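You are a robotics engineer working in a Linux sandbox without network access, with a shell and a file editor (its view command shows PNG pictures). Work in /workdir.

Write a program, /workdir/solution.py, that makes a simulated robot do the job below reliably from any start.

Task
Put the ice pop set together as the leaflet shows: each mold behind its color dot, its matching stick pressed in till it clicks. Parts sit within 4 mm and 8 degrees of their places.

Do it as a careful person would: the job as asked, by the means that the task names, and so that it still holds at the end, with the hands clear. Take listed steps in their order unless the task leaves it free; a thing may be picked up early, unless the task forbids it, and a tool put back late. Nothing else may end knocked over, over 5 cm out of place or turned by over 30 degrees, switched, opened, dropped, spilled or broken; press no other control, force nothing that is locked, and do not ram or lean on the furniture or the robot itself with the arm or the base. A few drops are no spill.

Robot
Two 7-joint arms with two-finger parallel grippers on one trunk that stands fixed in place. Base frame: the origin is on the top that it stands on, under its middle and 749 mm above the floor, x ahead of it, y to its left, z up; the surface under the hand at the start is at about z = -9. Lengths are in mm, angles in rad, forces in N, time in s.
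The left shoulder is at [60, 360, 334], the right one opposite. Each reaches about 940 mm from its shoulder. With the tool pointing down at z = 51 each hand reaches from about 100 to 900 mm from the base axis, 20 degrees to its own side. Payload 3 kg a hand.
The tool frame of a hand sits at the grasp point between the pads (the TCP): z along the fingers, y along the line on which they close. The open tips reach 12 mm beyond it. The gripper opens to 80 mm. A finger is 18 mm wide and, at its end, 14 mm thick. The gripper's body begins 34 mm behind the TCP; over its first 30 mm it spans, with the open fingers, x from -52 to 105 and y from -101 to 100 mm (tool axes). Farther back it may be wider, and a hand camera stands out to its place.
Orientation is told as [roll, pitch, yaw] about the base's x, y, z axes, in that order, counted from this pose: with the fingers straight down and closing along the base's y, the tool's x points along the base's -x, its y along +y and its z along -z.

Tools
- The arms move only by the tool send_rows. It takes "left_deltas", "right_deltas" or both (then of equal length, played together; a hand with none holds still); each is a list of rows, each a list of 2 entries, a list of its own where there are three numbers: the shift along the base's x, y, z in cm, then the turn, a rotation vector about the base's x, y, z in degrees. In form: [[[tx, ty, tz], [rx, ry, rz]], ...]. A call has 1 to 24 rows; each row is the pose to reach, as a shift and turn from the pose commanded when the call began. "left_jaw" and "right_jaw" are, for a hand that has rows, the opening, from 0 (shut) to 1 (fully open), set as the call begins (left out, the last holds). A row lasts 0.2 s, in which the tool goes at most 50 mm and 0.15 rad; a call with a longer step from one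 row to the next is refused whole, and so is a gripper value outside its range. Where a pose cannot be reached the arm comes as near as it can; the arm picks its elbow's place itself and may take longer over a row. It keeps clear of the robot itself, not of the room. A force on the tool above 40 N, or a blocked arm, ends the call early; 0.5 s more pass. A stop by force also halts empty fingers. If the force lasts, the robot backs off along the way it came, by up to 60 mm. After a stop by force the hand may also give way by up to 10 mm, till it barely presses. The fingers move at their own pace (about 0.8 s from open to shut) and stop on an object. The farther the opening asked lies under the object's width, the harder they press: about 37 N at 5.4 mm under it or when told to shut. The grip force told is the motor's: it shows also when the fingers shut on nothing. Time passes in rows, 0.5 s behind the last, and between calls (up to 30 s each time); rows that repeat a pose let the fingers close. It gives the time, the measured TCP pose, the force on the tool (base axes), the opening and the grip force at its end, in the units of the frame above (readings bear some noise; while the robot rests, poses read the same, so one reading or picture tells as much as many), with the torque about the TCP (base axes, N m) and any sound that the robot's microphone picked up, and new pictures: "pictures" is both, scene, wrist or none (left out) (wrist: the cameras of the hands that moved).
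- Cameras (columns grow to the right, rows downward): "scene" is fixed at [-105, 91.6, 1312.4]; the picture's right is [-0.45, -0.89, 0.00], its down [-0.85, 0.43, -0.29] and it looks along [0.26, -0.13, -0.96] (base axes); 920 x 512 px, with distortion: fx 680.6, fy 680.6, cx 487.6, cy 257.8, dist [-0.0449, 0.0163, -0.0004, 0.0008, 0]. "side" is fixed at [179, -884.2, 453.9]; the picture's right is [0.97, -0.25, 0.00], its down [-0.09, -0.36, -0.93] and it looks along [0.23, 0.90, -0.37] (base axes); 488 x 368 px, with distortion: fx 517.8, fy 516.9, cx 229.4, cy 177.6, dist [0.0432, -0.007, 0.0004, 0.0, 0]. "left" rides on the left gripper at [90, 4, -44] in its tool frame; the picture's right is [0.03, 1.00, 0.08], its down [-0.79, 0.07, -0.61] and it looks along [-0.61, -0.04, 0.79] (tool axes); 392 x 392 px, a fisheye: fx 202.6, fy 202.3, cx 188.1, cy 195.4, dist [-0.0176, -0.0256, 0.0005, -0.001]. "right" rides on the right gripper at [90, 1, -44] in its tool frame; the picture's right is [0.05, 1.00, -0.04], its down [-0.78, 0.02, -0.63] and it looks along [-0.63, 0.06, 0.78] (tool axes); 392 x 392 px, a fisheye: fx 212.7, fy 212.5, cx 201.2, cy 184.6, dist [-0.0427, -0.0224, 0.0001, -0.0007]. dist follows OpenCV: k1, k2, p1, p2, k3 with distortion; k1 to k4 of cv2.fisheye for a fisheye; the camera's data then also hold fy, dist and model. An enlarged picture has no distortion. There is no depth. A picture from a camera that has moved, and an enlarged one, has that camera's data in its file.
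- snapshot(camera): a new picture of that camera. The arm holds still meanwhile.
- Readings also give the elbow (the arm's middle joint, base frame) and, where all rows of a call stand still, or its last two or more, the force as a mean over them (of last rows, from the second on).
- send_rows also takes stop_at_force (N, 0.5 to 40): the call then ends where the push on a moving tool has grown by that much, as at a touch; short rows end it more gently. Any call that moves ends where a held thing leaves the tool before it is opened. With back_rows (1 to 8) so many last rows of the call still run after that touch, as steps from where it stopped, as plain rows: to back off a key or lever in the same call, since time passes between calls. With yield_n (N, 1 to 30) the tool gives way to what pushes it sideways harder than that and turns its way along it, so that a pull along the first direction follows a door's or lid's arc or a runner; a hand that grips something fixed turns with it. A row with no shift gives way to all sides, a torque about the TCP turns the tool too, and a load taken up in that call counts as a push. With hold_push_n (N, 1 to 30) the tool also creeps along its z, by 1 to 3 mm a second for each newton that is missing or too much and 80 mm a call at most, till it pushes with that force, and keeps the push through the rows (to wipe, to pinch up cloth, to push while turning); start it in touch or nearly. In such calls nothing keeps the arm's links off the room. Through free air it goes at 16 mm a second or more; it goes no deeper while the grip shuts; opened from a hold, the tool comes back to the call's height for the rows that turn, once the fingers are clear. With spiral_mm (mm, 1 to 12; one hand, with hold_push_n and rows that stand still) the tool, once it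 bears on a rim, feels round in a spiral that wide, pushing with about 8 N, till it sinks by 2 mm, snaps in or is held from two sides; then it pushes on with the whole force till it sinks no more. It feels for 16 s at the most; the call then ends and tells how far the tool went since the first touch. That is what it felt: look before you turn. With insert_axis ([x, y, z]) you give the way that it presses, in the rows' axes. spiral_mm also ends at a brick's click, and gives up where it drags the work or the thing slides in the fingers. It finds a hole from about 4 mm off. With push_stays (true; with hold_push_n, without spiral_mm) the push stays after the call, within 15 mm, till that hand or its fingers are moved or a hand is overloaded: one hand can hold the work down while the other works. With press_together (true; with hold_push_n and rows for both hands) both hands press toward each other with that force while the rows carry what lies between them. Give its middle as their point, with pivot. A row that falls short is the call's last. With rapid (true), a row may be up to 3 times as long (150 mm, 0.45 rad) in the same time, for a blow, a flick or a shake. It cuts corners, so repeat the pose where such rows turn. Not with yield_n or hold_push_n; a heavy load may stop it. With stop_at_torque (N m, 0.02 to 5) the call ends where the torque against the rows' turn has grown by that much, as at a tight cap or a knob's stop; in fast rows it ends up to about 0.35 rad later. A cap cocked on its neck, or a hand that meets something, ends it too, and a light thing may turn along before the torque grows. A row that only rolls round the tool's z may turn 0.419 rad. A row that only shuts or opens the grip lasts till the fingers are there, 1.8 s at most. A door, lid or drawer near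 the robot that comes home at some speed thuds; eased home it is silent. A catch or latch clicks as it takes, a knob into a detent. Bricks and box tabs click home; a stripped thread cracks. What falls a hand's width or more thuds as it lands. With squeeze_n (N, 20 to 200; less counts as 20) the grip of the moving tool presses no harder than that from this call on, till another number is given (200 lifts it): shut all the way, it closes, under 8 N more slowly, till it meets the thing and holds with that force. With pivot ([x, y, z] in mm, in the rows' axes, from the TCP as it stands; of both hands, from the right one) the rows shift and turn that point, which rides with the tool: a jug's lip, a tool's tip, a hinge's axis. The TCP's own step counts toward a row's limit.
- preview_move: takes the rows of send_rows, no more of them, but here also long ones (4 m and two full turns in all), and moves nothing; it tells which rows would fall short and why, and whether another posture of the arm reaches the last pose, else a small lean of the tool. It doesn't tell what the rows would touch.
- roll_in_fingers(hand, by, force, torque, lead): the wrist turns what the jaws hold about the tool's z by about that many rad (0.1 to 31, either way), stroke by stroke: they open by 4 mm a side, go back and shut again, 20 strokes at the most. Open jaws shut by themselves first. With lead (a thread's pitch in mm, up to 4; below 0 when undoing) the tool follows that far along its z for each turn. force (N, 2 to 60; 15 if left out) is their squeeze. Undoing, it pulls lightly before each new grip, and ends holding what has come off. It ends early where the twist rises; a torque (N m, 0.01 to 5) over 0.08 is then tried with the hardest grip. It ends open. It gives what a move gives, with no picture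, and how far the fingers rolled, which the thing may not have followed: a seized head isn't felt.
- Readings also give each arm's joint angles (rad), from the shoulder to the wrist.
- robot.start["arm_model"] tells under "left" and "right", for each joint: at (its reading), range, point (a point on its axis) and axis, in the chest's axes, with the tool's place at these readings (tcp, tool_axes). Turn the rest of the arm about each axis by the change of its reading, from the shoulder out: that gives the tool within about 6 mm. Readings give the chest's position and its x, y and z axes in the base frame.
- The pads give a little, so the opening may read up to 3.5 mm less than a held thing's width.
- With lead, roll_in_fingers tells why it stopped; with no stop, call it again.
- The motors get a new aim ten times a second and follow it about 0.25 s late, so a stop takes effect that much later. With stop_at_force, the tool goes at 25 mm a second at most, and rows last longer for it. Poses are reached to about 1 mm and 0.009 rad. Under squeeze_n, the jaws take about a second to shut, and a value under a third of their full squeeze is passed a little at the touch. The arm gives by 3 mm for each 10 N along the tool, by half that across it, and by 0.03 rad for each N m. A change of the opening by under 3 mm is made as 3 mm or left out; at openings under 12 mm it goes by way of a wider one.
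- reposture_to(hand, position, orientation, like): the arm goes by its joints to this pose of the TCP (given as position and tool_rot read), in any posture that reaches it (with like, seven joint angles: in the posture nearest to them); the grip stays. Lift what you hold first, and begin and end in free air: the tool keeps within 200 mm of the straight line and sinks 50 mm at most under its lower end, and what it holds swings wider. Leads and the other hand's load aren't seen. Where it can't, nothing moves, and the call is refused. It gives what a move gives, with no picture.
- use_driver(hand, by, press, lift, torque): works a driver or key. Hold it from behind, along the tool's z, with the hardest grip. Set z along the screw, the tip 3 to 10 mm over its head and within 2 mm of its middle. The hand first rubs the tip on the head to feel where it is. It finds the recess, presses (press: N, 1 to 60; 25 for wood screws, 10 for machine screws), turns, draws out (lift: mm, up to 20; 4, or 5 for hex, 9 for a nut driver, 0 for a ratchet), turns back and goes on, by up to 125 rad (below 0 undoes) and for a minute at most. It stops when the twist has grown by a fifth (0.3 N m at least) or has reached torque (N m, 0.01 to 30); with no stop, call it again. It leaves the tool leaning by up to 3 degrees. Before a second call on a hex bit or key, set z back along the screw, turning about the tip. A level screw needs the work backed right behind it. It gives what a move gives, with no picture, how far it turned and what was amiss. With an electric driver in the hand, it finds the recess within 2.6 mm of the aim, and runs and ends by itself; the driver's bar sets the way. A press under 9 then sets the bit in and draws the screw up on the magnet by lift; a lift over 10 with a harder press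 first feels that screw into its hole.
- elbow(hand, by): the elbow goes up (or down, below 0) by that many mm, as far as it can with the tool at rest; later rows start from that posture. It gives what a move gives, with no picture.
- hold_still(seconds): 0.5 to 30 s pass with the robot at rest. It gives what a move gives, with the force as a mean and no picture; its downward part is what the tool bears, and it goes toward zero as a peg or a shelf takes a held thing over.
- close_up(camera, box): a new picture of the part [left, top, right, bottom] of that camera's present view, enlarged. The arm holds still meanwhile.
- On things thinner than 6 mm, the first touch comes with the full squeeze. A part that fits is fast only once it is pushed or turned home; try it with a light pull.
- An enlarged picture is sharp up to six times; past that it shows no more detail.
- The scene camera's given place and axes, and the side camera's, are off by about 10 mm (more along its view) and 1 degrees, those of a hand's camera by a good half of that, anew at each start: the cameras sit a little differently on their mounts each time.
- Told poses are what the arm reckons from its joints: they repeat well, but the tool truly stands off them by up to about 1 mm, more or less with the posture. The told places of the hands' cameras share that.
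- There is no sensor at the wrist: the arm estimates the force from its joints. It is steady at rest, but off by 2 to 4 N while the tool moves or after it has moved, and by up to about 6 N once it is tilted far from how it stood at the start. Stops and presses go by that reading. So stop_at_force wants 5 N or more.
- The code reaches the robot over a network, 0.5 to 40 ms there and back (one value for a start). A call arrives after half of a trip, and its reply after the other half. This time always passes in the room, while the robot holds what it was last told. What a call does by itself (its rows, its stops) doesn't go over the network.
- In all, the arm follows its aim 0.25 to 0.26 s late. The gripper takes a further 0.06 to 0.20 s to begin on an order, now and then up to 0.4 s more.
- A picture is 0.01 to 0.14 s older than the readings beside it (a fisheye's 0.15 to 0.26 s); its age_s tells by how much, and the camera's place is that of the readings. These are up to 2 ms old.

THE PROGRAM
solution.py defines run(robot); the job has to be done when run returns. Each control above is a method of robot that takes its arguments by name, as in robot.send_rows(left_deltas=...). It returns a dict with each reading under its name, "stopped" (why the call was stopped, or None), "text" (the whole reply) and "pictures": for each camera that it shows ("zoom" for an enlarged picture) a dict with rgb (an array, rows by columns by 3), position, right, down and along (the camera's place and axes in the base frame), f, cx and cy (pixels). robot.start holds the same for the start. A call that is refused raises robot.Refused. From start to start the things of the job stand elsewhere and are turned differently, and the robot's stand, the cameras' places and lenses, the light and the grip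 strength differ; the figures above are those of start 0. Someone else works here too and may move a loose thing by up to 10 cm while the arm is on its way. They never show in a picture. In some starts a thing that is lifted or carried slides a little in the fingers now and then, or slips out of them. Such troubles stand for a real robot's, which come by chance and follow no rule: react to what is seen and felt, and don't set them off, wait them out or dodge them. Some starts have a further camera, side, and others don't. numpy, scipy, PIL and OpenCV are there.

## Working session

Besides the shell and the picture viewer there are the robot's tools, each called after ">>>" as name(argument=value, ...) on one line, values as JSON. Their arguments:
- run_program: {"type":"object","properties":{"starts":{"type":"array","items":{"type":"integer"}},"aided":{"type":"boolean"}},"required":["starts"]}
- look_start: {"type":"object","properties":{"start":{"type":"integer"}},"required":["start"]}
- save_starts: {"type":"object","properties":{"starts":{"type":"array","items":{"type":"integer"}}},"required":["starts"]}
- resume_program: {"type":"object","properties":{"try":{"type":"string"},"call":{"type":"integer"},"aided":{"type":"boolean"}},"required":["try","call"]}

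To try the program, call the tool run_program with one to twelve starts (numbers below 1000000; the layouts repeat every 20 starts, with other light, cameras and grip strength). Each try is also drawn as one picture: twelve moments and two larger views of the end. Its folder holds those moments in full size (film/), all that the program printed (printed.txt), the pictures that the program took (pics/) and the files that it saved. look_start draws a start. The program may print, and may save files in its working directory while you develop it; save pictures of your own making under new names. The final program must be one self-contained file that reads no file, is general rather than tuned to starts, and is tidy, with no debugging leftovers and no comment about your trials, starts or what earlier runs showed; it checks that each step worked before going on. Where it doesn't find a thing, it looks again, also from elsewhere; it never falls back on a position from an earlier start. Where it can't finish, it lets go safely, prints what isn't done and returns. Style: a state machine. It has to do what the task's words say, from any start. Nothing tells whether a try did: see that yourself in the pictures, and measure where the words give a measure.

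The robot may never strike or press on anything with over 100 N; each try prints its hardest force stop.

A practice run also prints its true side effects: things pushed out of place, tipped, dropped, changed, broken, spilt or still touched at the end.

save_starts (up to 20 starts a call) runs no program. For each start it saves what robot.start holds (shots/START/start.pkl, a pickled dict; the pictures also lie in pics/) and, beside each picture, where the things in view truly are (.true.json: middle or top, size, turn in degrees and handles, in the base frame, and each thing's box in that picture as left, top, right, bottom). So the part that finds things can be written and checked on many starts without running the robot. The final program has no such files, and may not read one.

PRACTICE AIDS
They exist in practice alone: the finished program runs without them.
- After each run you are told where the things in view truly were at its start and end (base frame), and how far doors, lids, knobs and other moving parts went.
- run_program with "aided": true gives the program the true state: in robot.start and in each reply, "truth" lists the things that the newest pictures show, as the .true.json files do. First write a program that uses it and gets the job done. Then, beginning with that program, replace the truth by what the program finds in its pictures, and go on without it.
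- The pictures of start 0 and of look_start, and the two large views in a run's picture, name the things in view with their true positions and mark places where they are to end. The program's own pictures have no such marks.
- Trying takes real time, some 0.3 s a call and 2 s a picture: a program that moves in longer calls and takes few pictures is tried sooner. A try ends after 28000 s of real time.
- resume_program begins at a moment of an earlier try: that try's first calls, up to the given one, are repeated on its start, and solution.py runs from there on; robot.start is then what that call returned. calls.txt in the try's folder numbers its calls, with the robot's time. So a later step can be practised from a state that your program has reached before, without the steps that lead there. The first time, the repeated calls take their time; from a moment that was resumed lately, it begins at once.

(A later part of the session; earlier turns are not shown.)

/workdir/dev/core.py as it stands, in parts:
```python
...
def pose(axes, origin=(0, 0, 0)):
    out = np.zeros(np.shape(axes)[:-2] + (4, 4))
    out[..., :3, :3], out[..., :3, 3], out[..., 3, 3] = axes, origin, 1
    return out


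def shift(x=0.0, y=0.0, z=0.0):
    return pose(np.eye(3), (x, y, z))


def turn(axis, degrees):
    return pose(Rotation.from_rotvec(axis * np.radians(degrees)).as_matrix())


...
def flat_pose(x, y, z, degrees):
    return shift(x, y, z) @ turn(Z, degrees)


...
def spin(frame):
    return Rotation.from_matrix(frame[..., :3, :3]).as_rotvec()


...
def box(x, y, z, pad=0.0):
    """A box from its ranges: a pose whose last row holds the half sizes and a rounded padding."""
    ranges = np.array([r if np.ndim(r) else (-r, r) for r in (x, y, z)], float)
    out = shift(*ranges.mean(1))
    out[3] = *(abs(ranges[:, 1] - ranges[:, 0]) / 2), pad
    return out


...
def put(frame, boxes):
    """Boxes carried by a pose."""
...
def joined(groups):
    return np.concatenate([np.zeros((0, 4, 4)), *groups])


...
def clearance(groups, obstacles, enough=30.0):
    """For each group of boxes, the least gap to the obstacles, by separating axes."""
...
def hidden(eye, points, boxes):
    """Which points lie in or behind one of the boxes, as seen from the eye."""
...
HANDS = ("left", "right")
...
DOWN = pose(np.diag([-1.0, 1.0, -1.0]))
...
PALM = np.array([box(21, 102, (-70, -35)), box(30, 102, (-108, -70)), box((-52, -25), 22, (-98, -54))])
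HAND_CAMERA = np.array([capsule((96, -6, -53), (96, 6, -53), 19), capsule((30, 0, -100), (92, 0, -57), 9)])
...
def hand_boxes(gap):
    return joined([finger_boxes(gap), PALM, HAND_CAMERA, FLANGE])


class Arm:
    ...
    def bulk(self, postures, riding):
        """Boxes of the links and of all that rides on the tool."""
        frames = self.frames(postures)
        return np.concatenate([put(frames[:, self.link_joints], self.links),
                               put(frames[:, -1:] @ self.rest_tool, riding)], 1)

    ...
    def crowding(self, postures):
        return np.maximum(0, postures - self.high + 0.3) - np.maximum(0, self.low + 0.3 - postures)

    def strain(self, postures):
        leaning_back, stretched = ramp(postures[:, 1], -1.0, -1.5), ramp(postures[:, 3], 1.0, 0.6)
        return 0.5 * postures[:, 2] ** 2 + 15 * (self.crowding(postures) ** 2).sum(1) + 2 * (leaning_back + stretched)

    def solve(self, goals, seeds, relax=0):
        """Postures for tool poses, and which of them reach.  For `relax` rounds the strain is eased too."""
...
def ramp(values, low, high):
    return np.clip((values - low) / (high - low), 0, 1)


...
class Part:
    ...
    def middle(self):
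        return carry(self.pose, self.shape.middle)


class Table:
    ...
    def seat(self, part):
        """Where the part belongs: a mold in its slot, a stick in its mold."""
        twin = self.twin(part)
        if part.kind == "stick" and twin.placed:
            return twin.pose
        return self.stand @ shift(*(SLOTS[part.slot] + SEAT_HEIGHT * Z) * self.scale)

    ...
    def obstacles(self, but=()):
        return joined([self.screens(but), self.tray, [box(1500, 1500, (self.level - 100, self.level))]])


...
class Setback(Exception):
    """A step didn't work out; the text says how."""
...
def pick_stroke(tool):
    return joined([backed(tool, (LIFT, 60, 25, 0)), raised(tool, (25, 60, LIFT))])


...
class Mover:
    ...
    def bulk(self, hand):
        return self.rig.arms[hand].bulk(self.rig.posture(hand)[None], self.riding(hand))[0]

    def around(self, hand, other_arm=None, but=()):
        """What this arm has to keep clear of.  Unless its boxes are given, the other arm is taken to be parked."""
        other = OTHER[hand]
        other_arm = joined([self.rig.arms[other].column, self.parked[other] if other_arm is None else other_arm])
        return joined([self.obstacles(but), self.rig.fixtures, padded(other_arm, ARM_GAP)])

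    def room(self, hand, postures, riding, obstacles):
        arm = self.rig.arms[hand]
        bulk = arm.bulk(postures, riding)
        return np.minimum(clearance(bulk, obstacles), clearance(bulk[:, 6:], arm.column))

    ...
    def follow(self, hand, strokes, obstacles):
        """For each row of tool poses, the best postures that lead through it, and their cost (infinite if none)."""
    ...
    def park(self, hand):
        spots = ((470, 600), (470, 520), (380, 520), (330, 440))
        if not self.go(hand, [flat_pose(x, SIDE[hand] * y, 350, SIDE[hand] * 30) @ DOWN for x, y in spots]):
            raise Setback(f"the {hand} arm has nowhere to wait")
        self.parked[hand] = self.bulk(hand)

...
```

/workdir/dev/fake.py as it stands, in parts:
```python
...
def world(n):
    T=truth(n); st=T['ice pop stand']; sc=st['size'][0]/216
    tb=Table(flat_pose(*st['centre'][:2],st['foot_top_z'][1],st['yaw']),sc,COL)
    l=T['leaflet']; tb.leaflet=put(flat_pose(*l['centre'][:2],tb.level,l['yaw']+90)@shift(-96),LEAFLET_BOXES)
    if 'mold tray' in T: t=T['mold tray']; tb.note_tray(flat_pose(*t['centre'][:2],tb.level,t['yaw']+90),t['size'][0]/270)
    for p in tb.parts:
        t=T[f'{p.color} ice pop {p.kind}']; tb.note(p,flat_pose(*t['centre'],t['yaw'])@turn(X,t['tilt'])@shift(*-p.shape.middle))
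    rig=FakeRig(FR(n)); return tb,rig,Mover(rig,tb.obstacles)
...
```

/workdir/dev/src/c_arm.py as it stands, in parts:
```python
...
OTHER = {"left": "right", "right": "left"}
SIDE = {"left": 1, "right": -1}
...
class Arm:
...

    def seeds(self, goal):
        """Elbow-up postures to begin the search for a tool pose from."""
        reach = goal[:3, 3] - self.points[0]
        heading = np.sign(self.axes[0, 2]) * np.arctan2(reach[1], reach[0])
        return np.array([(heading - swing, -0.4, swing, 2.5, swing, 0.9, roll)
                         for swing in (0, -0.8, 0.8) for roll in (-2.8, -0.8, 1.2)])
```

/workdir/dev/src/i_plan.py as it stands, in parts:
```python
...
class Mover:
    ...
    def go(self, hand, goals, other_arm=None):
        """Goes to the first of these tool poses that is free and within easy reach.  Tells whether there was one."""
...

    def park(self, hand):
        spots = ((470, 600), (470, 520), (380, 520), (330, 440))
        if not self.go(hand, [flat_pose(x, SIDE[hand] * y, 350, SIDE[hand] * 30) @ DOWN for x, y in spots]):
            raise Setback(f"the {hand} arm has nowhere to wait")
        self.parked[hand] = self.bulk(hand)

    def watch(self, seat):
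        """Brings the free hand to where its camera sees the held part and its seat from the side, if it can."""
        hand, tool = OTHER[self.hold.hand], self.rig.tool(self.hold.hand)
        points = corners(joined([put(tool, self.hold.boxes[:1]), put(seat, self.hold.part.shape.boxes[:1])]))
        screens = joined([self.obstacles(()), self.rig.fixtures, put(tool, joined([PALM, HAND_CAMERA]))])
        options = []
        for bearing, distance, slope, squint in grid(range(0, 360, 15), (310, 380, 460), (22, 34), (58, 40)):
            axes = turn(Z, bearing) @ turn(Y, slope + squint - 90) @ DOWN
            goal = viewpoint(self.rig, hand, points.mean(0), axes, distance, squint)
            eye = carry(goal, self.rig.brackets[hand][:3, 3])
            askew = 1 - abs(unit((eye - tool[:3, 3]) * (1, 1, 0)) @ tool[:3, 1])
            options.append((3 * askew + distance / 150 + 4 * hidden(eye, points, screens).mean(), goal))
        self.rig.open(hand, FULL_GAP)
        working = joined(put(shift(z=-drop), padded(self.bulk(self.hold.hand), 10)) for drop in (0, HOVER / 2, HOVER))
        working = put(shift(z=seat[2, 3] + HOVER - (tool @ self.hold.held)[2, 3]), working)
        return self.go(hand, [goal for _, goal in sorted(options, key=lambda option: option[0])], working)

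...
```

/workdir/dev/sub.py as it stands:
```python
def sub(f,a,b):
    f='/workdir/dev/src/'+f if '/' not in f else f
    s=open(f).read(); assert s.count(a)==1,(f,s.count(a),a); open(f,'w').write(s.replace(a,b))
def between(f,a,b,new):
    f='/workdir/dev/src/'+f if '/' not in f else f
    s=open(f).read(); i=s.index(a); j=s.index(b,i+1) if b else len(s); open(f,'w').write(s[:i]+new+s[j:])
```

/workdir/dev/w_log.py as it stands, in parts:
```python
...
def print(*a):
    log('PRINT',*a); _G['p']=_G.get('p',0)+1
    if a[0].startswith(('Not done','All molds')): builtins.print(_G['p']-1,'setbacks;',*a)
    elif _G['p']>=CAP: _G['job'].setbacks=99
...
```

```bash
cd /workdir/dev; cat > t12.py <<'E'
from fake import *
for n in (2,3,9,16,8):
    tb,rig,mv=world(n)
    print(n,[(p.color[0],p.middle[:2].round().tolist(), round(norm(p.middle[:2]-(60,-360)))) for p in tb.parts[6:]], np.degrees(spin(tb.parts[6].pose)[2]).round())
for n in (0,1,3,7,9,14,4):
    tb,rig,mv=world(n)
    print(n,[(p.color[0],p.middle[:2].round().tolist(), round(norm(p.middle[:2]-(60,360)))) for p in tb.parts[:6]])
E
python3 t12.py; python3 -c "
import cv2,numpy as np
ims=[cv2.imread(f'/workdir/shots/{n}/pics/000_scene.png') for n in (3,9)]
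cv2.imwrite('/workdir/dev/v.jpg',np.vstack(ims))"
```

```text
2 [('y', [316.0, -288.0], 266), ('o', [238.0, -221.0], 226), ('r', [238.0, -288.0], 192), ('p', [317.0, -222.0], 292), ('b', [237.0, -354.0], 177), ('g', [316.0, -355.0], 256)] -90.0
3 [('y', [225.0, -389.0], 168), ('o', [244.0, -457.0], 208), ('r', [288.0, -298.0], 236), ('p', [324.0, -436.0], 275), ('b', [207.0, -320.0], 152), ('g', [306.0, -367.0], 246)] -59.0
9 [('y', [287.0, -241.0], 256), ('o', [206.0, -313.0], 153), ('r', [288.0, -311.0], 233), ('p', [205.0, -243.0], 186), ('b', [289.0, -381.0], 230), ('g', [207.0, -382.0], 149)] 91.0
16 [('y', [334.0, -213.0], 311), ('o', [298.0, -345.0], 238), ('r', [239.0, -258.0], 206), ('p', [220.0, -323.0], 164), ('b', [316.0, -279.0], 269), ('g', [257.0, -192.0], 259)] 74.0
8 [('y', [259.0, -266.0], 220), ('o', [361.0, -219.0], 332), ('r', [240.0, -336.0], 182), ('p', [322.0, -359.0], 262), ('b', [341.0, -289.0], 290), ('g', [278.0, -197.0], 272)] -105.0
0 [('y', [343.0, 201.0], 325), ('o', [380.0, 115.0], 403), ('r', [243.0, 175.0], 260), ('p', [223.0, 255.0], 194), ('b', [264.0, 96.0], 334), ('g', [339.0, 297.0], 286)]
1 [('y', [370.0, 410.0], 314), ('o', [234.0, 256.0], 203), ('r', [243.0, 327.0], 186), ('p', [251.0, 409.0], 197), ('b', [376.0, 227.0], 343), ('g', [375.0, 310.0], 319)]
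3 [('y', [348.0, 247.0], 309), ('o', [245.0, 83.0], 333), ('r', [236.0, 178.0], 253), ('p', [235.0, 258.0], 203), ('b', [355.0, 99.0], 394), ('g', [368.0, 180.0], 357)]
7 [('y', [342.0, 218.0], 316), ('o', [232.0, 194.0], 239), ('r', [227.0, 280.0], 185), ('p', [222.0, 366.0], 162), ('b', [332.0, 386.0], 273), ('g', [336.0, 297.0], 283)]
9 [('y', [357.0, 145.0], 367), ('o', [230.0, 168.0], 256), ('r', [236.0, 244.0], 211), ('p', [242.0, 319.0], 187), ('b', [352.0, 254.0], 311), ('g', [348.0, 320.0], 291)]
14 [('y', [366.0, 303.0], 311), ('o', [364.0, 399.0], 306), ('r', [258.0, 305.0], 205), ('p', [247.0, 383.0], 188), ('b', [283.0, 227.0], 260), ('g', [386.0, 233.0], 350)]
4 [('y', [385.0, 384.0], 326), ('o', [403.0, 224.0], 369), ('r', [274.0, 303.0], 221), ('p', [275.0, 383.0], 216), ('b', [413.0, 299.0], 358), ('g', [268.0, 231.0], 245)]
```

View /workdir/dev/v.jpg

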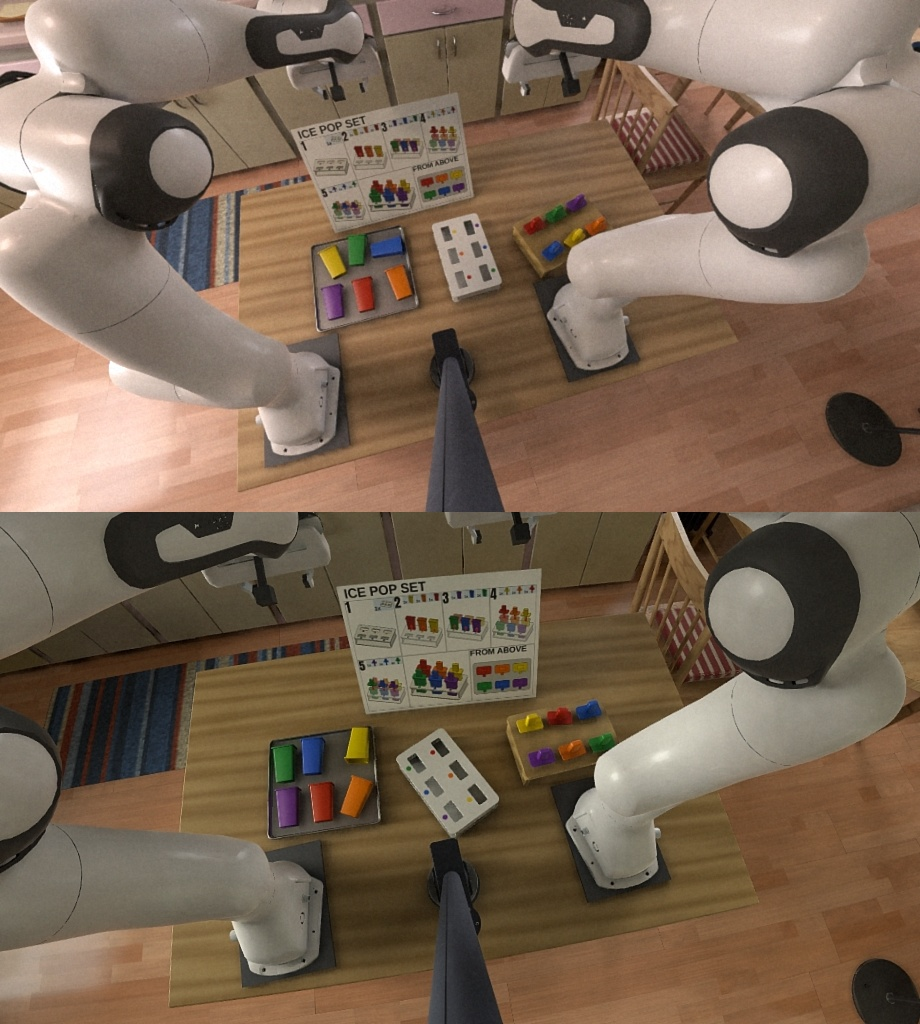

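```bash
cd /workdir/dev; cat > t12.py <<'E'
from fake import *
def why(n,name,gone=()):
    tb,rig,mv=world(n)
    for h in HANDS: mv.park(h)
    p=[q for q in tb.parts if str(q)==name][0]
    for q in tb.parts:
        if tb.parts.index(q)<tb.parts.index(p): q.pose=tb.seat(q)
    print(n,name,p.middle)
    seen=set()
    for g in p.grasps:
        tool=p.pose@g.tool
        if tool[2,2]>-0.2 or g.opening-g.width>10: continue
        key=tuple(g.tool[:3,:3].round(2).ravel())
        if clearance(put(tool, joined([PALM, HAND_CAMERA]))[None], put(p.pose,p.shape.boxes))[0]<4: continue
        st=pick_stroke(tool); hb=put(st[:,None],hand_boxes(g.opening))
        things=clearance(hb,tb.obstacles([p])).min()
        if things<-3 or key in seen: continue
        seen.add(key)
        col=min(clearance(hb,rig.arms[h].column).min() for h in HANDS)
        cs=[mv.follow(h,[st],mv.around(h,but=[p]))[1][0] for h in HANDS]
        print('  z%4.0f w%3.0f top%d dir'%(g.tool[2,3],g.width,g.top),tool[:3,2],'cam',tool[:3,0],'things %.0f col %.0f'%(things,col),np.array(cs))
why(9,'orange stick'); why(3,'yellow stick')
E
python3 t12.py
```

```text
9 orange stick [ 206. -313.   58.]
  z  19 w 12 top1 dir [-0.  0. -1.] cam [ 0.09 -1.   -0.  ] things 12 col -42 [inf inf]
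  z  19 w 12 top1 dir [-0.  0. -1.] cam [-0.09  1.    0.  ] things 12 col -42 [inf inf]
  z  19 w 12 top1 dir [-0.02  0.26 -0.97] cam [ 0.08 -0.96 -0.26] things 7 col -44 [inf inf]
  z  19 w 12 top1 dir [-0.02  0.26 -0.97] cam [-0.08  0.96  0.26] things 9 col -44 [inf inf]
  z  19 w 12 top1 dir [ 0.02 -0.26 -0.97] cam [ 0.08 -0.96  0.26] things 11 col -40 [inf inf]
  z  19 w 12 top1 dir [ 0.02 -0.26 -0.97] cam [-0.08  0.96 -0.26] things 6 col -40 [inf inf]
  z  19 w 12 top1 dir [-0.04  0.5  -0.87] cam [ 0.08 -0.86 -0.5 ] things -2 col -44 [inf inf]
  z  19 w 12 top1 dir [-0.04  0.5  -0.87] cam [-0.08  0.86  0.5 ] things -2 col -44 [inf inf]
  z  19 w 12 top1 dir [ 0.04 -0.5  -0.87] cam [ 0.08 -0.86  0.5 ] things -2 col -35 [0.98  inf]
  z  19 w 12 top1 dir [ 0.04 -0.5  -0.87] cam [-0.08  0.86 -0.5 ] things -2 col -35 [0.91  inf]
  z  19 w 22 top1 dir [ 0.  0. -1.] cam [-1.   -0.09 -0.  ] things 12 col -51 [inf inf]
  z  19 w 22 top1 dir [ 0.  0. -1.] cam [1.   0.09 0.  ] things 12 col 6 [inf inf]
  z  19 w 22 top1 dir [ 0.26  0.02 -0.97] cam [-0.96 -0.08 -0.26] things 10 col -63 [inf inf]
  z  19 w 22 top1 dir [ 0.26  0.02 -0.97] cam [0.96 0.08 0.26] things 10 col -53 [inf inf]
  z  19 w 22 top1 dir [-0.26 -0.02 -0.97] cam [-0.96 -0.08  0.26] things 10 col -32 [inf inf]
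  z  19 w 22 top1 dir [ 0.5   0.04 -0.87] cam [-0.86 -0.08 -0.5 ] things 9 col -106 [inf inf]
  z  19 w 22 top1 dir [ 0.5   0.04 -0.87] cam [0.86 0.08 0.5 ] things 9 col -106 [inf inf]
  z  19 w 22 top1 dir [-0.5  -0.04 -0.87] cam [-0.86 -0.08  0.5 ] things -0 col -4 [inf inf]
  z  22 w 22 top0 dir [ 0.96  0.08 -0.26] cam [0.26 0.02 0.97] things 11 col -113 [inf inf]
  z  25 w 22 top0 dir [ 0.96  0.08 -0.26] cam [-0.26 -0.02 -0.97] things -2 col -105 [inf inf]
  z  22 w 22 top0 dir [ 0.86  0.08 -0.5 ] cam [-0.5  -0.04 -0.87] things 14 col -86 [inf inf]
  z  22 w 22 top0 dir [ 0.86  0.08 -0.5 ] cam [0.5  0.04 0.87] things 14 col -86 [inf inf]
  z  23 w 22 top0 dir [ 0.7   0.06 -0.71] cam [-0.7  -0.06 -0.71] things 14 col -105 [inf inf]
  z  23 w 22 top0 dir [ 0.7   0.06 -0.71] cam [0.7  0.06 0.71] things 14 col -105 [inf inf]
  z  23 w 22 top0 dir [-0.26 -0.02 -0.97] cam [ 0.96  0.08 -0.26] things -3 col 22 [inf inf]
  z  23 w 22 top0 dir [-0.5  -0.04 -0.87] cam [ 0.86  0.08 -0.5 ] things -1 col 30 [inf inf]
3 yellow stick [ 225. -389.   59.]
  z  19 w 12 top1 dir [ 0. -0. -1.] cam [-0.52  0.86 -0.  ] things 12 col -11 [inf inf]
  z  19 w 12 top1 dir [ 0. -0. -1.] cam [ 0.52 -0.86  0.  ] things 12 col -14 [inf inf]
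  z  19 w 12 top1 dir [ 0.13 -0.22 -0.97] cam [-0.5   0.83 -0.26] things 7 col -38 [inf inf]
  z  19 w 12 top1 dir [ 0.13 -0.22 -0.97] cam [ 0.5  -0.83  0.26] things 7 col -56 [inf inf]
  z  19 w 12 top1 dir [-0.13  0.22 -0.97] cam [-0.5   0.83  0.26] things 5 col 6 [inf inf]
  z  19 w 12 top1 dir [-0.13  0.22 -0.97] cam [ 0.5  -0.83 -0.26] things 5 col 6 [inf inf]
  z  19 w 12 top1 dir [-0.26  0.43 -0.87] cam [-0.45  0.74  0.5 ] things -3 col 17 [inf inf]
  z  19 w 12 top1 dir [-0.26  0.43 -0.87] cam [ 0.45 -0.74 -0.5 ] things -3 col 17 [inf inf]
  z  19 w 22 top1 dir [-0. -0. -1.] cam [ 0.86  0.52 -0.  ] things 12 col 4 [inf inf]
  z  19 w 22 top1 dir [-0. -0. -1.] cam [-0.86 -0.52  0.  ] things 12 col -6 [inf inf]
  z  19 w 22 top1 dir [-0.22 -0.13 -0.97] cam [ 0.83  0.5  -0.26] things -1 col 23 [inf inf]
  z  19 w 22 top1 dir [-0.22 -0.13 -0.97] cam [-0.83 -0.5   0.26] things 6 col 3 [inf inf]
  z  19 w 22 top1 dir [ 0.22  0.13 -0.97] cam [0.83 0.5  0.26] things 5 col -33 [inf inf]
  z  19 w 22 top1 dir [ 0.22  0.13 -0.97] cam [-0.83 -0.5  -0.26] things 5 col -62 [inf inf]
  z  19 w 22 top1 dir [-0.43 -0.26 -0.87] cam [-0.74 -0.45  0.5 ] things 1 col 21 [inf inf]
  z  19 w 22 top1 dir [ 0.43  0.26 -0.87] cam [0.74 0.45 0.5 ] things 1 col -52 [inf inf]
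  z  19 w 22 top1 dir [ 0.43  0.26 -0.87] cam [-0.74 -0.45 -0.5 ] things 1 col -67 [inf inf]
  z  23 w 22 top0 dir [-0.43 -0.26 -0.87] cam [ 0.74  0.45 -0.5 ] things -2 col 30 [inf inf]
  z  23 w 22 top0 dir [ 0.61  0.36 -0.71] cam [0.61 0.36 0.71] things 2 col -54 [inf inf]
  z  23 w 22 top0 dir [ 0.61  0.36 -0.71] cam [-0.61 -0.36 -0.71] things 2 col -57 [inf inf]
  z  23 w 22 top0 dir [ 0.74  0.45 -0.5 ] cam [0.43 0.26 0.87] things 2 col -82 [inf inf]
  z  23 w 22 top0 dir [ 0.74  0.45 -0.5 ] cam [-0.43 -0.26 -0.87] things 2 col -82 [inf inf]
  z  23 w 22 top0 dir [ 0.83  0.5  -0.26] cam [0.22 0.13 0.97] things 4 col -84 [inf inf]
  z  23 w 22 top0 dir [ 0.83  0.5  -0.26] cam [-0.22 -0.13 -0.97] things -2 col -84 [inf inf]
  z  23 w 12 top0 dir [ 0.26 -0.43 -0.87] cam [-0.45  0.74 -0.5 ] things 1 col -41 [inf inf]
  z  23 w 12 top0 dir [ 0.26 -0.43 -0.87] cam [ 0.45 -0.74  0.5 ] things 1 col -57 [inf inf]
```

```bash
cd /workdir/dev; cat > t13.py <<'E'
from fake import *
tb,rig,mv=world(9); arm=rig.arms['right']; print(arm.low,arm.high)
rng=np.random.default_rng(0)
for r,z in ((150,90),(170,90),(190,90),(165,10),(190,10),(220,10)):
  for tilt in (0,15,30):
    goal=shift(60+r,-360,z)@turn(Y,tilt)@turn(Z,180)@DOWN
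    seeds=rng.uniform(arm.low,arm.high,(300,7)); seeds[:,3]=2.7
    q,ok=arm.solve(np.repeat(goal[None],300,0),seeds,40)
    q=q[ok]
    if not len(q): print(r,z,tilt,'none'); continue
    b=arm.bulk(q,joined([])); col=clearance(b[:,6:],arm.column); tab=clearance(b,np.array([box(1500,1500,(-100,100))]))
    st=15*(arm.crowding(q)**2).sum(1); good=(col>0)&(tab>0)
    print(r,z,tilt,goal[:3,2],len(q),good.sum())
    for k in np.argsort(np.where(good,arm.strain(q),99))[:2]: print('     ',q[k],'col %.0f strain %.1f'%(col[k],arm.strain(q)[k]))
E
python3 t13.py
```

```text
[-2.86 -1.73 -2.86  0.1  -2.86 -0.58 -3.65] [2.86 1.73 2.86 3.04 2.86 3.12 2.08]
150 90 0 [ 0.  0. -1.] 105 105
      [ 1.27 -0.12 -1.05  2.99  2.69 -0.24  0.67] col 10 strain 1.7
      [ 1.27 -0.12 -1.05  2.99  2.69 -0.24  0.67] col 10 strain 1.7
150 90 15 [-0.26  0.   -0.97] 47 47
      [ 0.91  0.3  -1.06  2.82 -2.65 -0.49 -0.63] col 30 strain 1.4
      [-0.86  0.29  1.    2.81  2.69 -0.48  0.58] col 30 strain 1.5
150 90 30 none
170 90 0 [ 0.  0. -1.] 94 94
      [ 1.62 -0.13 -1.4   2.93  2.63 -0.26  0.71] col 30 strain 1.6
      [-1.62 -0.13  1.4   2.93 -2.64 -0.26 -0.71] col 30 strain 1.6
170 90 15 [-0.26  0.   -0.97] 56 56
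      [-0.87  0.34  1.01  2.76  2.63 -0.52  0.64] col 30 strain 1.5
      [-0.88  0.34  1.02  2.76  2.62 -0.53  0.65] col 30 strain 1.5
170 90 30 [-0.5   0.   -0.87] 86 86
      [-2.05  1.53  1.41  2.95 -1.3   1.83 -2.21] col 20 strain 1.8
      [-2.05  1.53  1.41  2.95 -1.3   1.83 -2.21] col 20 strain 1.8
190 90 0 [ 0.  0. -1.] 71 71
      [-1.22  0.14  1.41  2.87  2.64 -0.28  0.67] col 30 strain 1.4
      [-1.22  0.14  1.41  2.87  2.65 -0.28  0.67] col 30 strain 1.4
190 90 15 [-0.26  0.   -0.97] 28 28
      [ 0.65  0.31 -0.75  2.68 -2.77 -0.53 -0.45] col 30 strain 1.9
      [ 0.65  0.31 -0.75  2.68 -2.77 -0.53 -0.45] col 30 strain 1.9
190 90 30 [-0.5   0.   -0.87] 119 119
      [-1.97  1.45  1.44  2.89 -1.25  1.74 -2.22] col 30 strain 1.4
      [-1.97  1.45  1.44  2.89 -1.25  1.74 -2.22] col 30 strain 1.4
165 10 0 [ 0.  0. -1.] 187 187
      [ 0.45  0.33 -0.15  2.89  2.6   0.09  0.86] col 30 strain 0.4
      [ 0.45  0.33 -0.15  2.89  2.6   0.09  0.86] col 30 strain 0.4
165 10 15 [-0.26  0.   -0.97] 38 38
      [ 0.22  0.51 -0.37  2.7  -2.58 -0.27 -0.69] col 30 strain 0.1
      [ 0.21  0.51 -0.35  2.69 -2.61 -0.27 -0.67] col 30 strain 0.1
165 10 30 [-0.5   0.   -0.87] 92 92
      [-1.95  1.43  1.11  2.89 -1.56  1.64 -2.23] col 30 strain 1.0
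      [-1.95  1.43  1.11  2.89 -1.56  1.64 -2.23] col 30 strain 1.0
190 10 0 [ 0.  0. -1.] 180 180
      [ 0.3   0.35 -0.05  2.82  2.58  0.03  0.82] col 30 strain 0.1
      [ 0.3   0.35 -0.04  2.82  2.58  0.03  0.81] col 30 strain 0.1
190 10 15 [-0.26  0.   -0.97] 131 131
      [-0.27  0.54  0.4   2.62  2.58 -0.33  0.67] col 30 strain 0.1
      [ 0.27  0.54 -0.4   2.62 -2.59 -0.33 -0.66] col 30 strain 0.1
190 10 30 [-0.5   0.   -0.87] 117 117
      [ 0.1   0.24 -0.08  2.95  0.06  0.47 -3.18] col 30 strain 0.7
      [ 0.14  0.24 -0.11  2.95  0.09  0.47 -3.2 ] col 30 strain 0.7
220 10 0 [ 0.  0. -1.] 181 181
      [ 0.17  0.37  0.06  2.74  2.51 -0.04  0.85] col 30 strain 0.0
      [-0.17  0.37 -0.06  2.74 -2.52 -0.04 -0.85] col 30 strain 0.0
220 10 15 [-0.26  0.   -0.97] 126 126
      [ 0.31  0.58 -0.43  2.53 -2.59 -0.4  -0.63] col 30 strain 0.3
      [ 0.31  0.58 -0.43  2.53 -2.59 -0.4  -0.63] col 30 strain 0.3
220 10 30 [-0.5   0.   -0.87] 114 114
      [-0.01  0.27  0.01  2.87 -0.01  0.53 -3.14] col 30 strain 0.3
      [-0.04  0.27  0.03  2.87 -0.02  0.53 -3.13] col 30 strain 0.3
```

```bash
cd /workdir/dev; python3 - <<'E'
from sub import *
between('c_arm.py','    def seeds(self, goal):',None,'''    def seeds(self, goal):
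        """Elbow-up postures to begin the search for a tool pose from.  A wrist turned outward reaches close to the foot."""
        reach = goal[:3, 3] - self.points[0]
        heading = np.sign(self.axes[0, 2]) * np.arctan2(reach[1], reach[0])
        kinds = ((-0.4, 0, 0, 0.9), (-0.4, -0.8, -0.8, 0.9), (-0.4, 0.8, 0.8, 0.9), (0.1, -1.2, 2.3, 0), (0.1, 1.2, -2.3, 0))
        return np.array([(heading - swing, lean, swing, 2.5, twist, bend, roll)
                         for lean, swing, twist, bend in kinds for roll in (-2.8, -0.8, 1.2)])


''')
between('i_plan.py','    def park(self, hand):','    def watch(','''    def park(self, hand):
        """Takes an arm to its own side; the other arm too, if that one is in its way."""
        try:
            self.retire(hand)
        except Setback:
            self.retire(OTHER[hand])
            self.retire(hand)

    def retire(self, hand):
        spots = ((470, 600), (470, 520), (380, 520), (330, 440))
        if not self.go(hand, [flat_pose(x, SIDE[hand] * y, 350, SIDE[hand] * 30) @ DOWN for x, y in spots]):
            raise Setback(f"the {hand} arm has nowhere to wait")
        self.parked[hand] = self.bulk(hand)

''')
sub('i_plan.py',"            options.append((3 * askew + distance / 150 + 4 * hidden(eye, points, screens).mean(), goal))",
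"            crossing_over = ramp(-SIDE[hand] * goal[1, 3], -250, 100)\n            options.append((2 * askew + crossing_over + distance / 150 + 4 * hidden(eye, points, screens).mean(), goal))")
E
./build.sh dev/w_log.py
(timeout 570 python3 fake.py "[1,7,9,19,0,2]" x > /tmp/f0.txt 2>&1 &  timeout 570 python3 fake.py "[3,14,15,16,4,8]" x > /tmp/f1.txt 2>&1; wait); cat /tmp/f0.txt /tmp/f1.txt
```

```text
1 y:L(c12.3 t4 z-44 r3 w42) w51 | o:L(c17.0 t4 z-54 r4 w41) RELAY[547. 380.] L w36 | r:L(c17.6 t4 z-44 r3 w42) RELAY[481. 358.] L | p:L(c17.3 t4 z-54 r5 w41) RELAY[546. 397.] L w51 | b:L(c11.3 t4 z-44 r3 w42) w36 | g:L w36 | y:L(c10.7 t15 z19 r1 w21) | o:L | r:R | p:R | b:R | g:R swings 130 69 s
7 y:L w38 | o:L(c9.5 t11 z-63 r3 w41) w53 | r:L(c16.9 t4 z-44 r6 w42) RELAY[478. 363.] L w37 | p:L(c20.0 t41 z-19 r2 w43) RELAY[540. 387.] L w38 | b:L(c12.0 t4 z-44 r2 w42) w38 | g:L w53 | y:R | o:R w53 | r:R w45 | p:R | b:L | g:L swings 127 95 s
9 y:R(c10.6 t4 z-44 r2 w43) | o:R | r:L | p:L(c18.6 t4 z-44 r2 w43) RELAY[455. 324.] L w53 | b:L w53 | g:R(c10.8 t4 z-44 r2 w43) | y:R | o:L(c20.0 t30 z28 r3 w22) RELAY[580. 350.] L(c7.0 t45 z19 r7 w22) | r:L | p:L(c6.8 t15 z19 r11 w22) | b:L(c5.6 t15 z19 r10 w12) | g:L(c10.2 t30 z19 r3 w22) swings 143 97 s
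19 y:L w43 | o:L w43 | r:L w43 | p:L(c12.4 t4 z-26 r5 w46) w43 | b:L w43 | g:L w43 | y:R w43 | o:R w43 | r:L w47 | p:R w43 | b:R | g:R swings 122 49 s
0 y:L | o:L(c9.3 t4 z-44 r1 w42) | r:L | p:L | b:L | g:L(c11.4 t4 z-54 r2 w42) | y:R | o:R | r:R | p:R | b:R | g:R swings 123 55 s
2 y:L | o:L | r:L | p:L | b:L | g:L | y:R | o:R | r:L(c7.3 t0 z19 r8 w21) | p:R | b:L(c18.7 t30 z26 r6 w21) RELAY[554. 416.] L(c6.8 t45 z19 r6 w21) | g:L swings 117 56 s
3 y:L(c16.5 t11 z-24 r4 w45) RELAY[477. 471.] L | o:L | r:R | p:L | b:L | g:R | yellow stick !! no grasp [] swings 70 31 s
14 y:L | o:L | r:L w43 | p:L(c18.3 t4 z-54 r2 w40) RELAY[468. 343.] L | b:L | g:L(c10.1 t4 z-44 r1 w41) | y:R | o:R | r:R w38 | p:R | b:R | g:R swings 115 61 s
15 y:R(c11.7 t4 z-44 r2 w40) | o:R w44 | r:R | p:R w44 | b:L | g:L | y:L | o:L w52 | r:R | p:R | blue stick !! the left arm has no free way [('do', 51), ('watch', 1152), ('go', 1118), ('travel', 1097)]
   things [30. 30.] fix [30.  17.5] other [30. 30.]
  [[-0.55 -0.23  0.02  2.28  0.    1.09 -0.01]
 [ 2.36 -1.04 -0.78  2.92 -0.89  1.23  1.73]] tools [470.   600.   350.    71.01  62.81 260.01] other [292.44 -72.96 222.76][ 0.91 -0.06  0.02  2.41 -0.07  1.32 -0.1 ] swings 95 59 s
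16 y:L | o:L | r:R | p:L w47 | b:L | g:L | y:R | o:L | r:L(c6.7 t0 z19 r8 w21) w58 | p:L(c9.7 t30 z19 r3 w21) | b:R | g:R swings 120 61 s
4 y:L | o:L | r:L(c10.6 t4 z-44 r2 w44) | p:L(c17.8 t26 z-42 r3 w44) RELAY[578. 457.] L | b:L | g:L | y:R | o:L | r:R w40 | p:R | b:L | g:R swings 103 60 s
8 y:L | o:L | r:R | p:R(c9.8 t11 z-65 r3 w43) | b:L | g:L(c9.8 t4 z-44 r2 w44) | y:L | o:R | r:R(c18.3 t45 z27 r4 w13) RELAY[357. 308.] L | p:L | b:R | g:R swings 101 51 s
```

```bash
cd /workdir/dev; cat > t13.py <<'E'
from fake import *
tb,rig,mv=world(3); arm=rig.arms['right']
for h in HANDS: mv.park(h)
p=tb.parts[6]
for g in p.grasps:
    tool=p.pose@g.tool
    if g.top and g.opening-g.width<10 and tool[2,2]<-0.9 and clearance(put(pick_stroke(tool)[:,None],hand_boxes(g.opening)),arm.column).min()>0:
        print('w%.0f'%g.width,tool[:3,2],tool[:3,0])
        q=arm.seeds(tool)[9:]
        for i,t in enumerate(pick_stroke(tool)[[0,1,3,6]]):
            q,ok=arm.solve(np.repeat(t[None],len(q),0),q,0 if i else 30)
            print('   ',ok.astype(int),mv.room('right',q,joined([]),mv.around('right',but=[p])), q[ok.argmax()])
E
python3 t13.py
```

```text
w12 [-0.13  0.22 -0.97] [-0.5   0.83  0.26]
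    [0 0 0 0 0 0] [30. 30. 30. 30. 30. 30.] [ 0.88 -0.44 -1.16  2.71  2.81 -0.53 -2.1 ]
    [0 0 0 0 0 0] [30. 30. 30. 30. 30. 30.] [ 1.18 -0.37 -1.48  2.77  2.81 -0.53 -2.09]
    [1 1 1 1 1 0] [30. 30. 30. 30. 30. 30.] [ 1.73 -0.35 -2.02  2.79  2.79 -0.42 -2.05]
    [0 0 0 0 0 0] [30. 30. 30. 30. 30. 30.] [ 0.83 -0.5  -1.02  2.78  2.81 -0.53 -1.99]
w12 [-0.13  0.22 -0.97] [ 0.5  -0.83 -0.26]
    [0 0 0 0 0 0] [30. 30. 30. 30. 30. 30.] [ 1.64 -1.68 -0.89  2.5   2.48 -0.53 -3.6 ]
    [0 0 0 0 0 0] [30. 30. 30. 30. 30. 30.] [ 1.52 -1.68 -1.11  2.59  2.35 -0.53 -3.6 ]
    [0 1 1 1 1 1] [30. 30. 30. 30. 30. 30.] [ 1.74 -0.35 -2.02  2.79  2.79 -0.42  1.09]
    [0 0 0 0 0 0] [30. 30. 30. 30. 30. 30.] [ 1.56 -1.68 -0.97  2.52  2.41 -0.53 -3.6 ]
w22 [-0. -0. -1.] [ 0.86  0.52 -0.  ]
    [0 0 0 0 0 0] [30. 30. 30. 30. 30. 30.] [ 2.81  0.35 -2.81  2.81  2.81 -0.53 -0.78]
    [0 1 1 1 1 0] [30.   23.64 23.64 23.64 23.64 30.  ] [ 0.54 -0.29 -0.57  2.92  2.81 -0.48 -0.25]
    [1 1 1 1 1 1] [27.04 27.04 27.04 27.03 27.03 27.04] [ 1.61 -0.08 -1.63  2.91  2.81 -0.23 -0.25]
    [0 0 0 0 0 0] [30. 30. 30. 30. 30. 30.] [ 0.44 -0.46 -0.45  2.89  2.81 -0.53 -0.27]
w22 [-0.22 -0.13 -0.97] [ 0.83  0.5  -0.26]
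    [0 0 0 0 0 0] [30. 30. 30. 30. 30. 30.] [ 2.81  0.11 -2.76  2.67  2.81 -0.53 -0.41]
    [0 0 0 0 0 0] [30. 30. 30. 30. 30. 30.] [ 2.03 -0.06 -1.91  2.74  2.81 -0.53 -0.18]
    [1 1 1 1 1 1] [30. 30. 30. 30. 30. 30.] [ 2.64 -0.23 -2.46  2.8   2.59 -0.47  0.17]
    [0 0 0 0 0 0] [30. 30. 30. 30. 30. 30.] [ 2.81  0.19 -2.81  2.75  2.81 -0.53 -0.48]
w22 [-0.22 -0.13 -0.97] [-0.83 -0.5   0.26]
    [0 0 0 0 0 0] [30. 30. 30. 30. 30. 30.] [ 0.97 -0.18 -0.8   2.69  2.81 -0.53 -3.28]
    [0 0 0 0 0 0] [30. 30. 30. 30. 30. 30.] [ 1.85 -0.09 -1.71  2.75  2.81 -0.53 -3.27]
    [1 1 0 0 1 1] [30. 30. 30. 30. 30. 30.] [ 2.68 -0.23 -2.51  2.8   2.61 -0.46 -3.  ]
    [0 0 0 0 0 0] [30. 30. 30. 30. 30. 30.] [ 2.81  0.19 -2.81  2.75  2.81 -0.53 -3.6 ]
```

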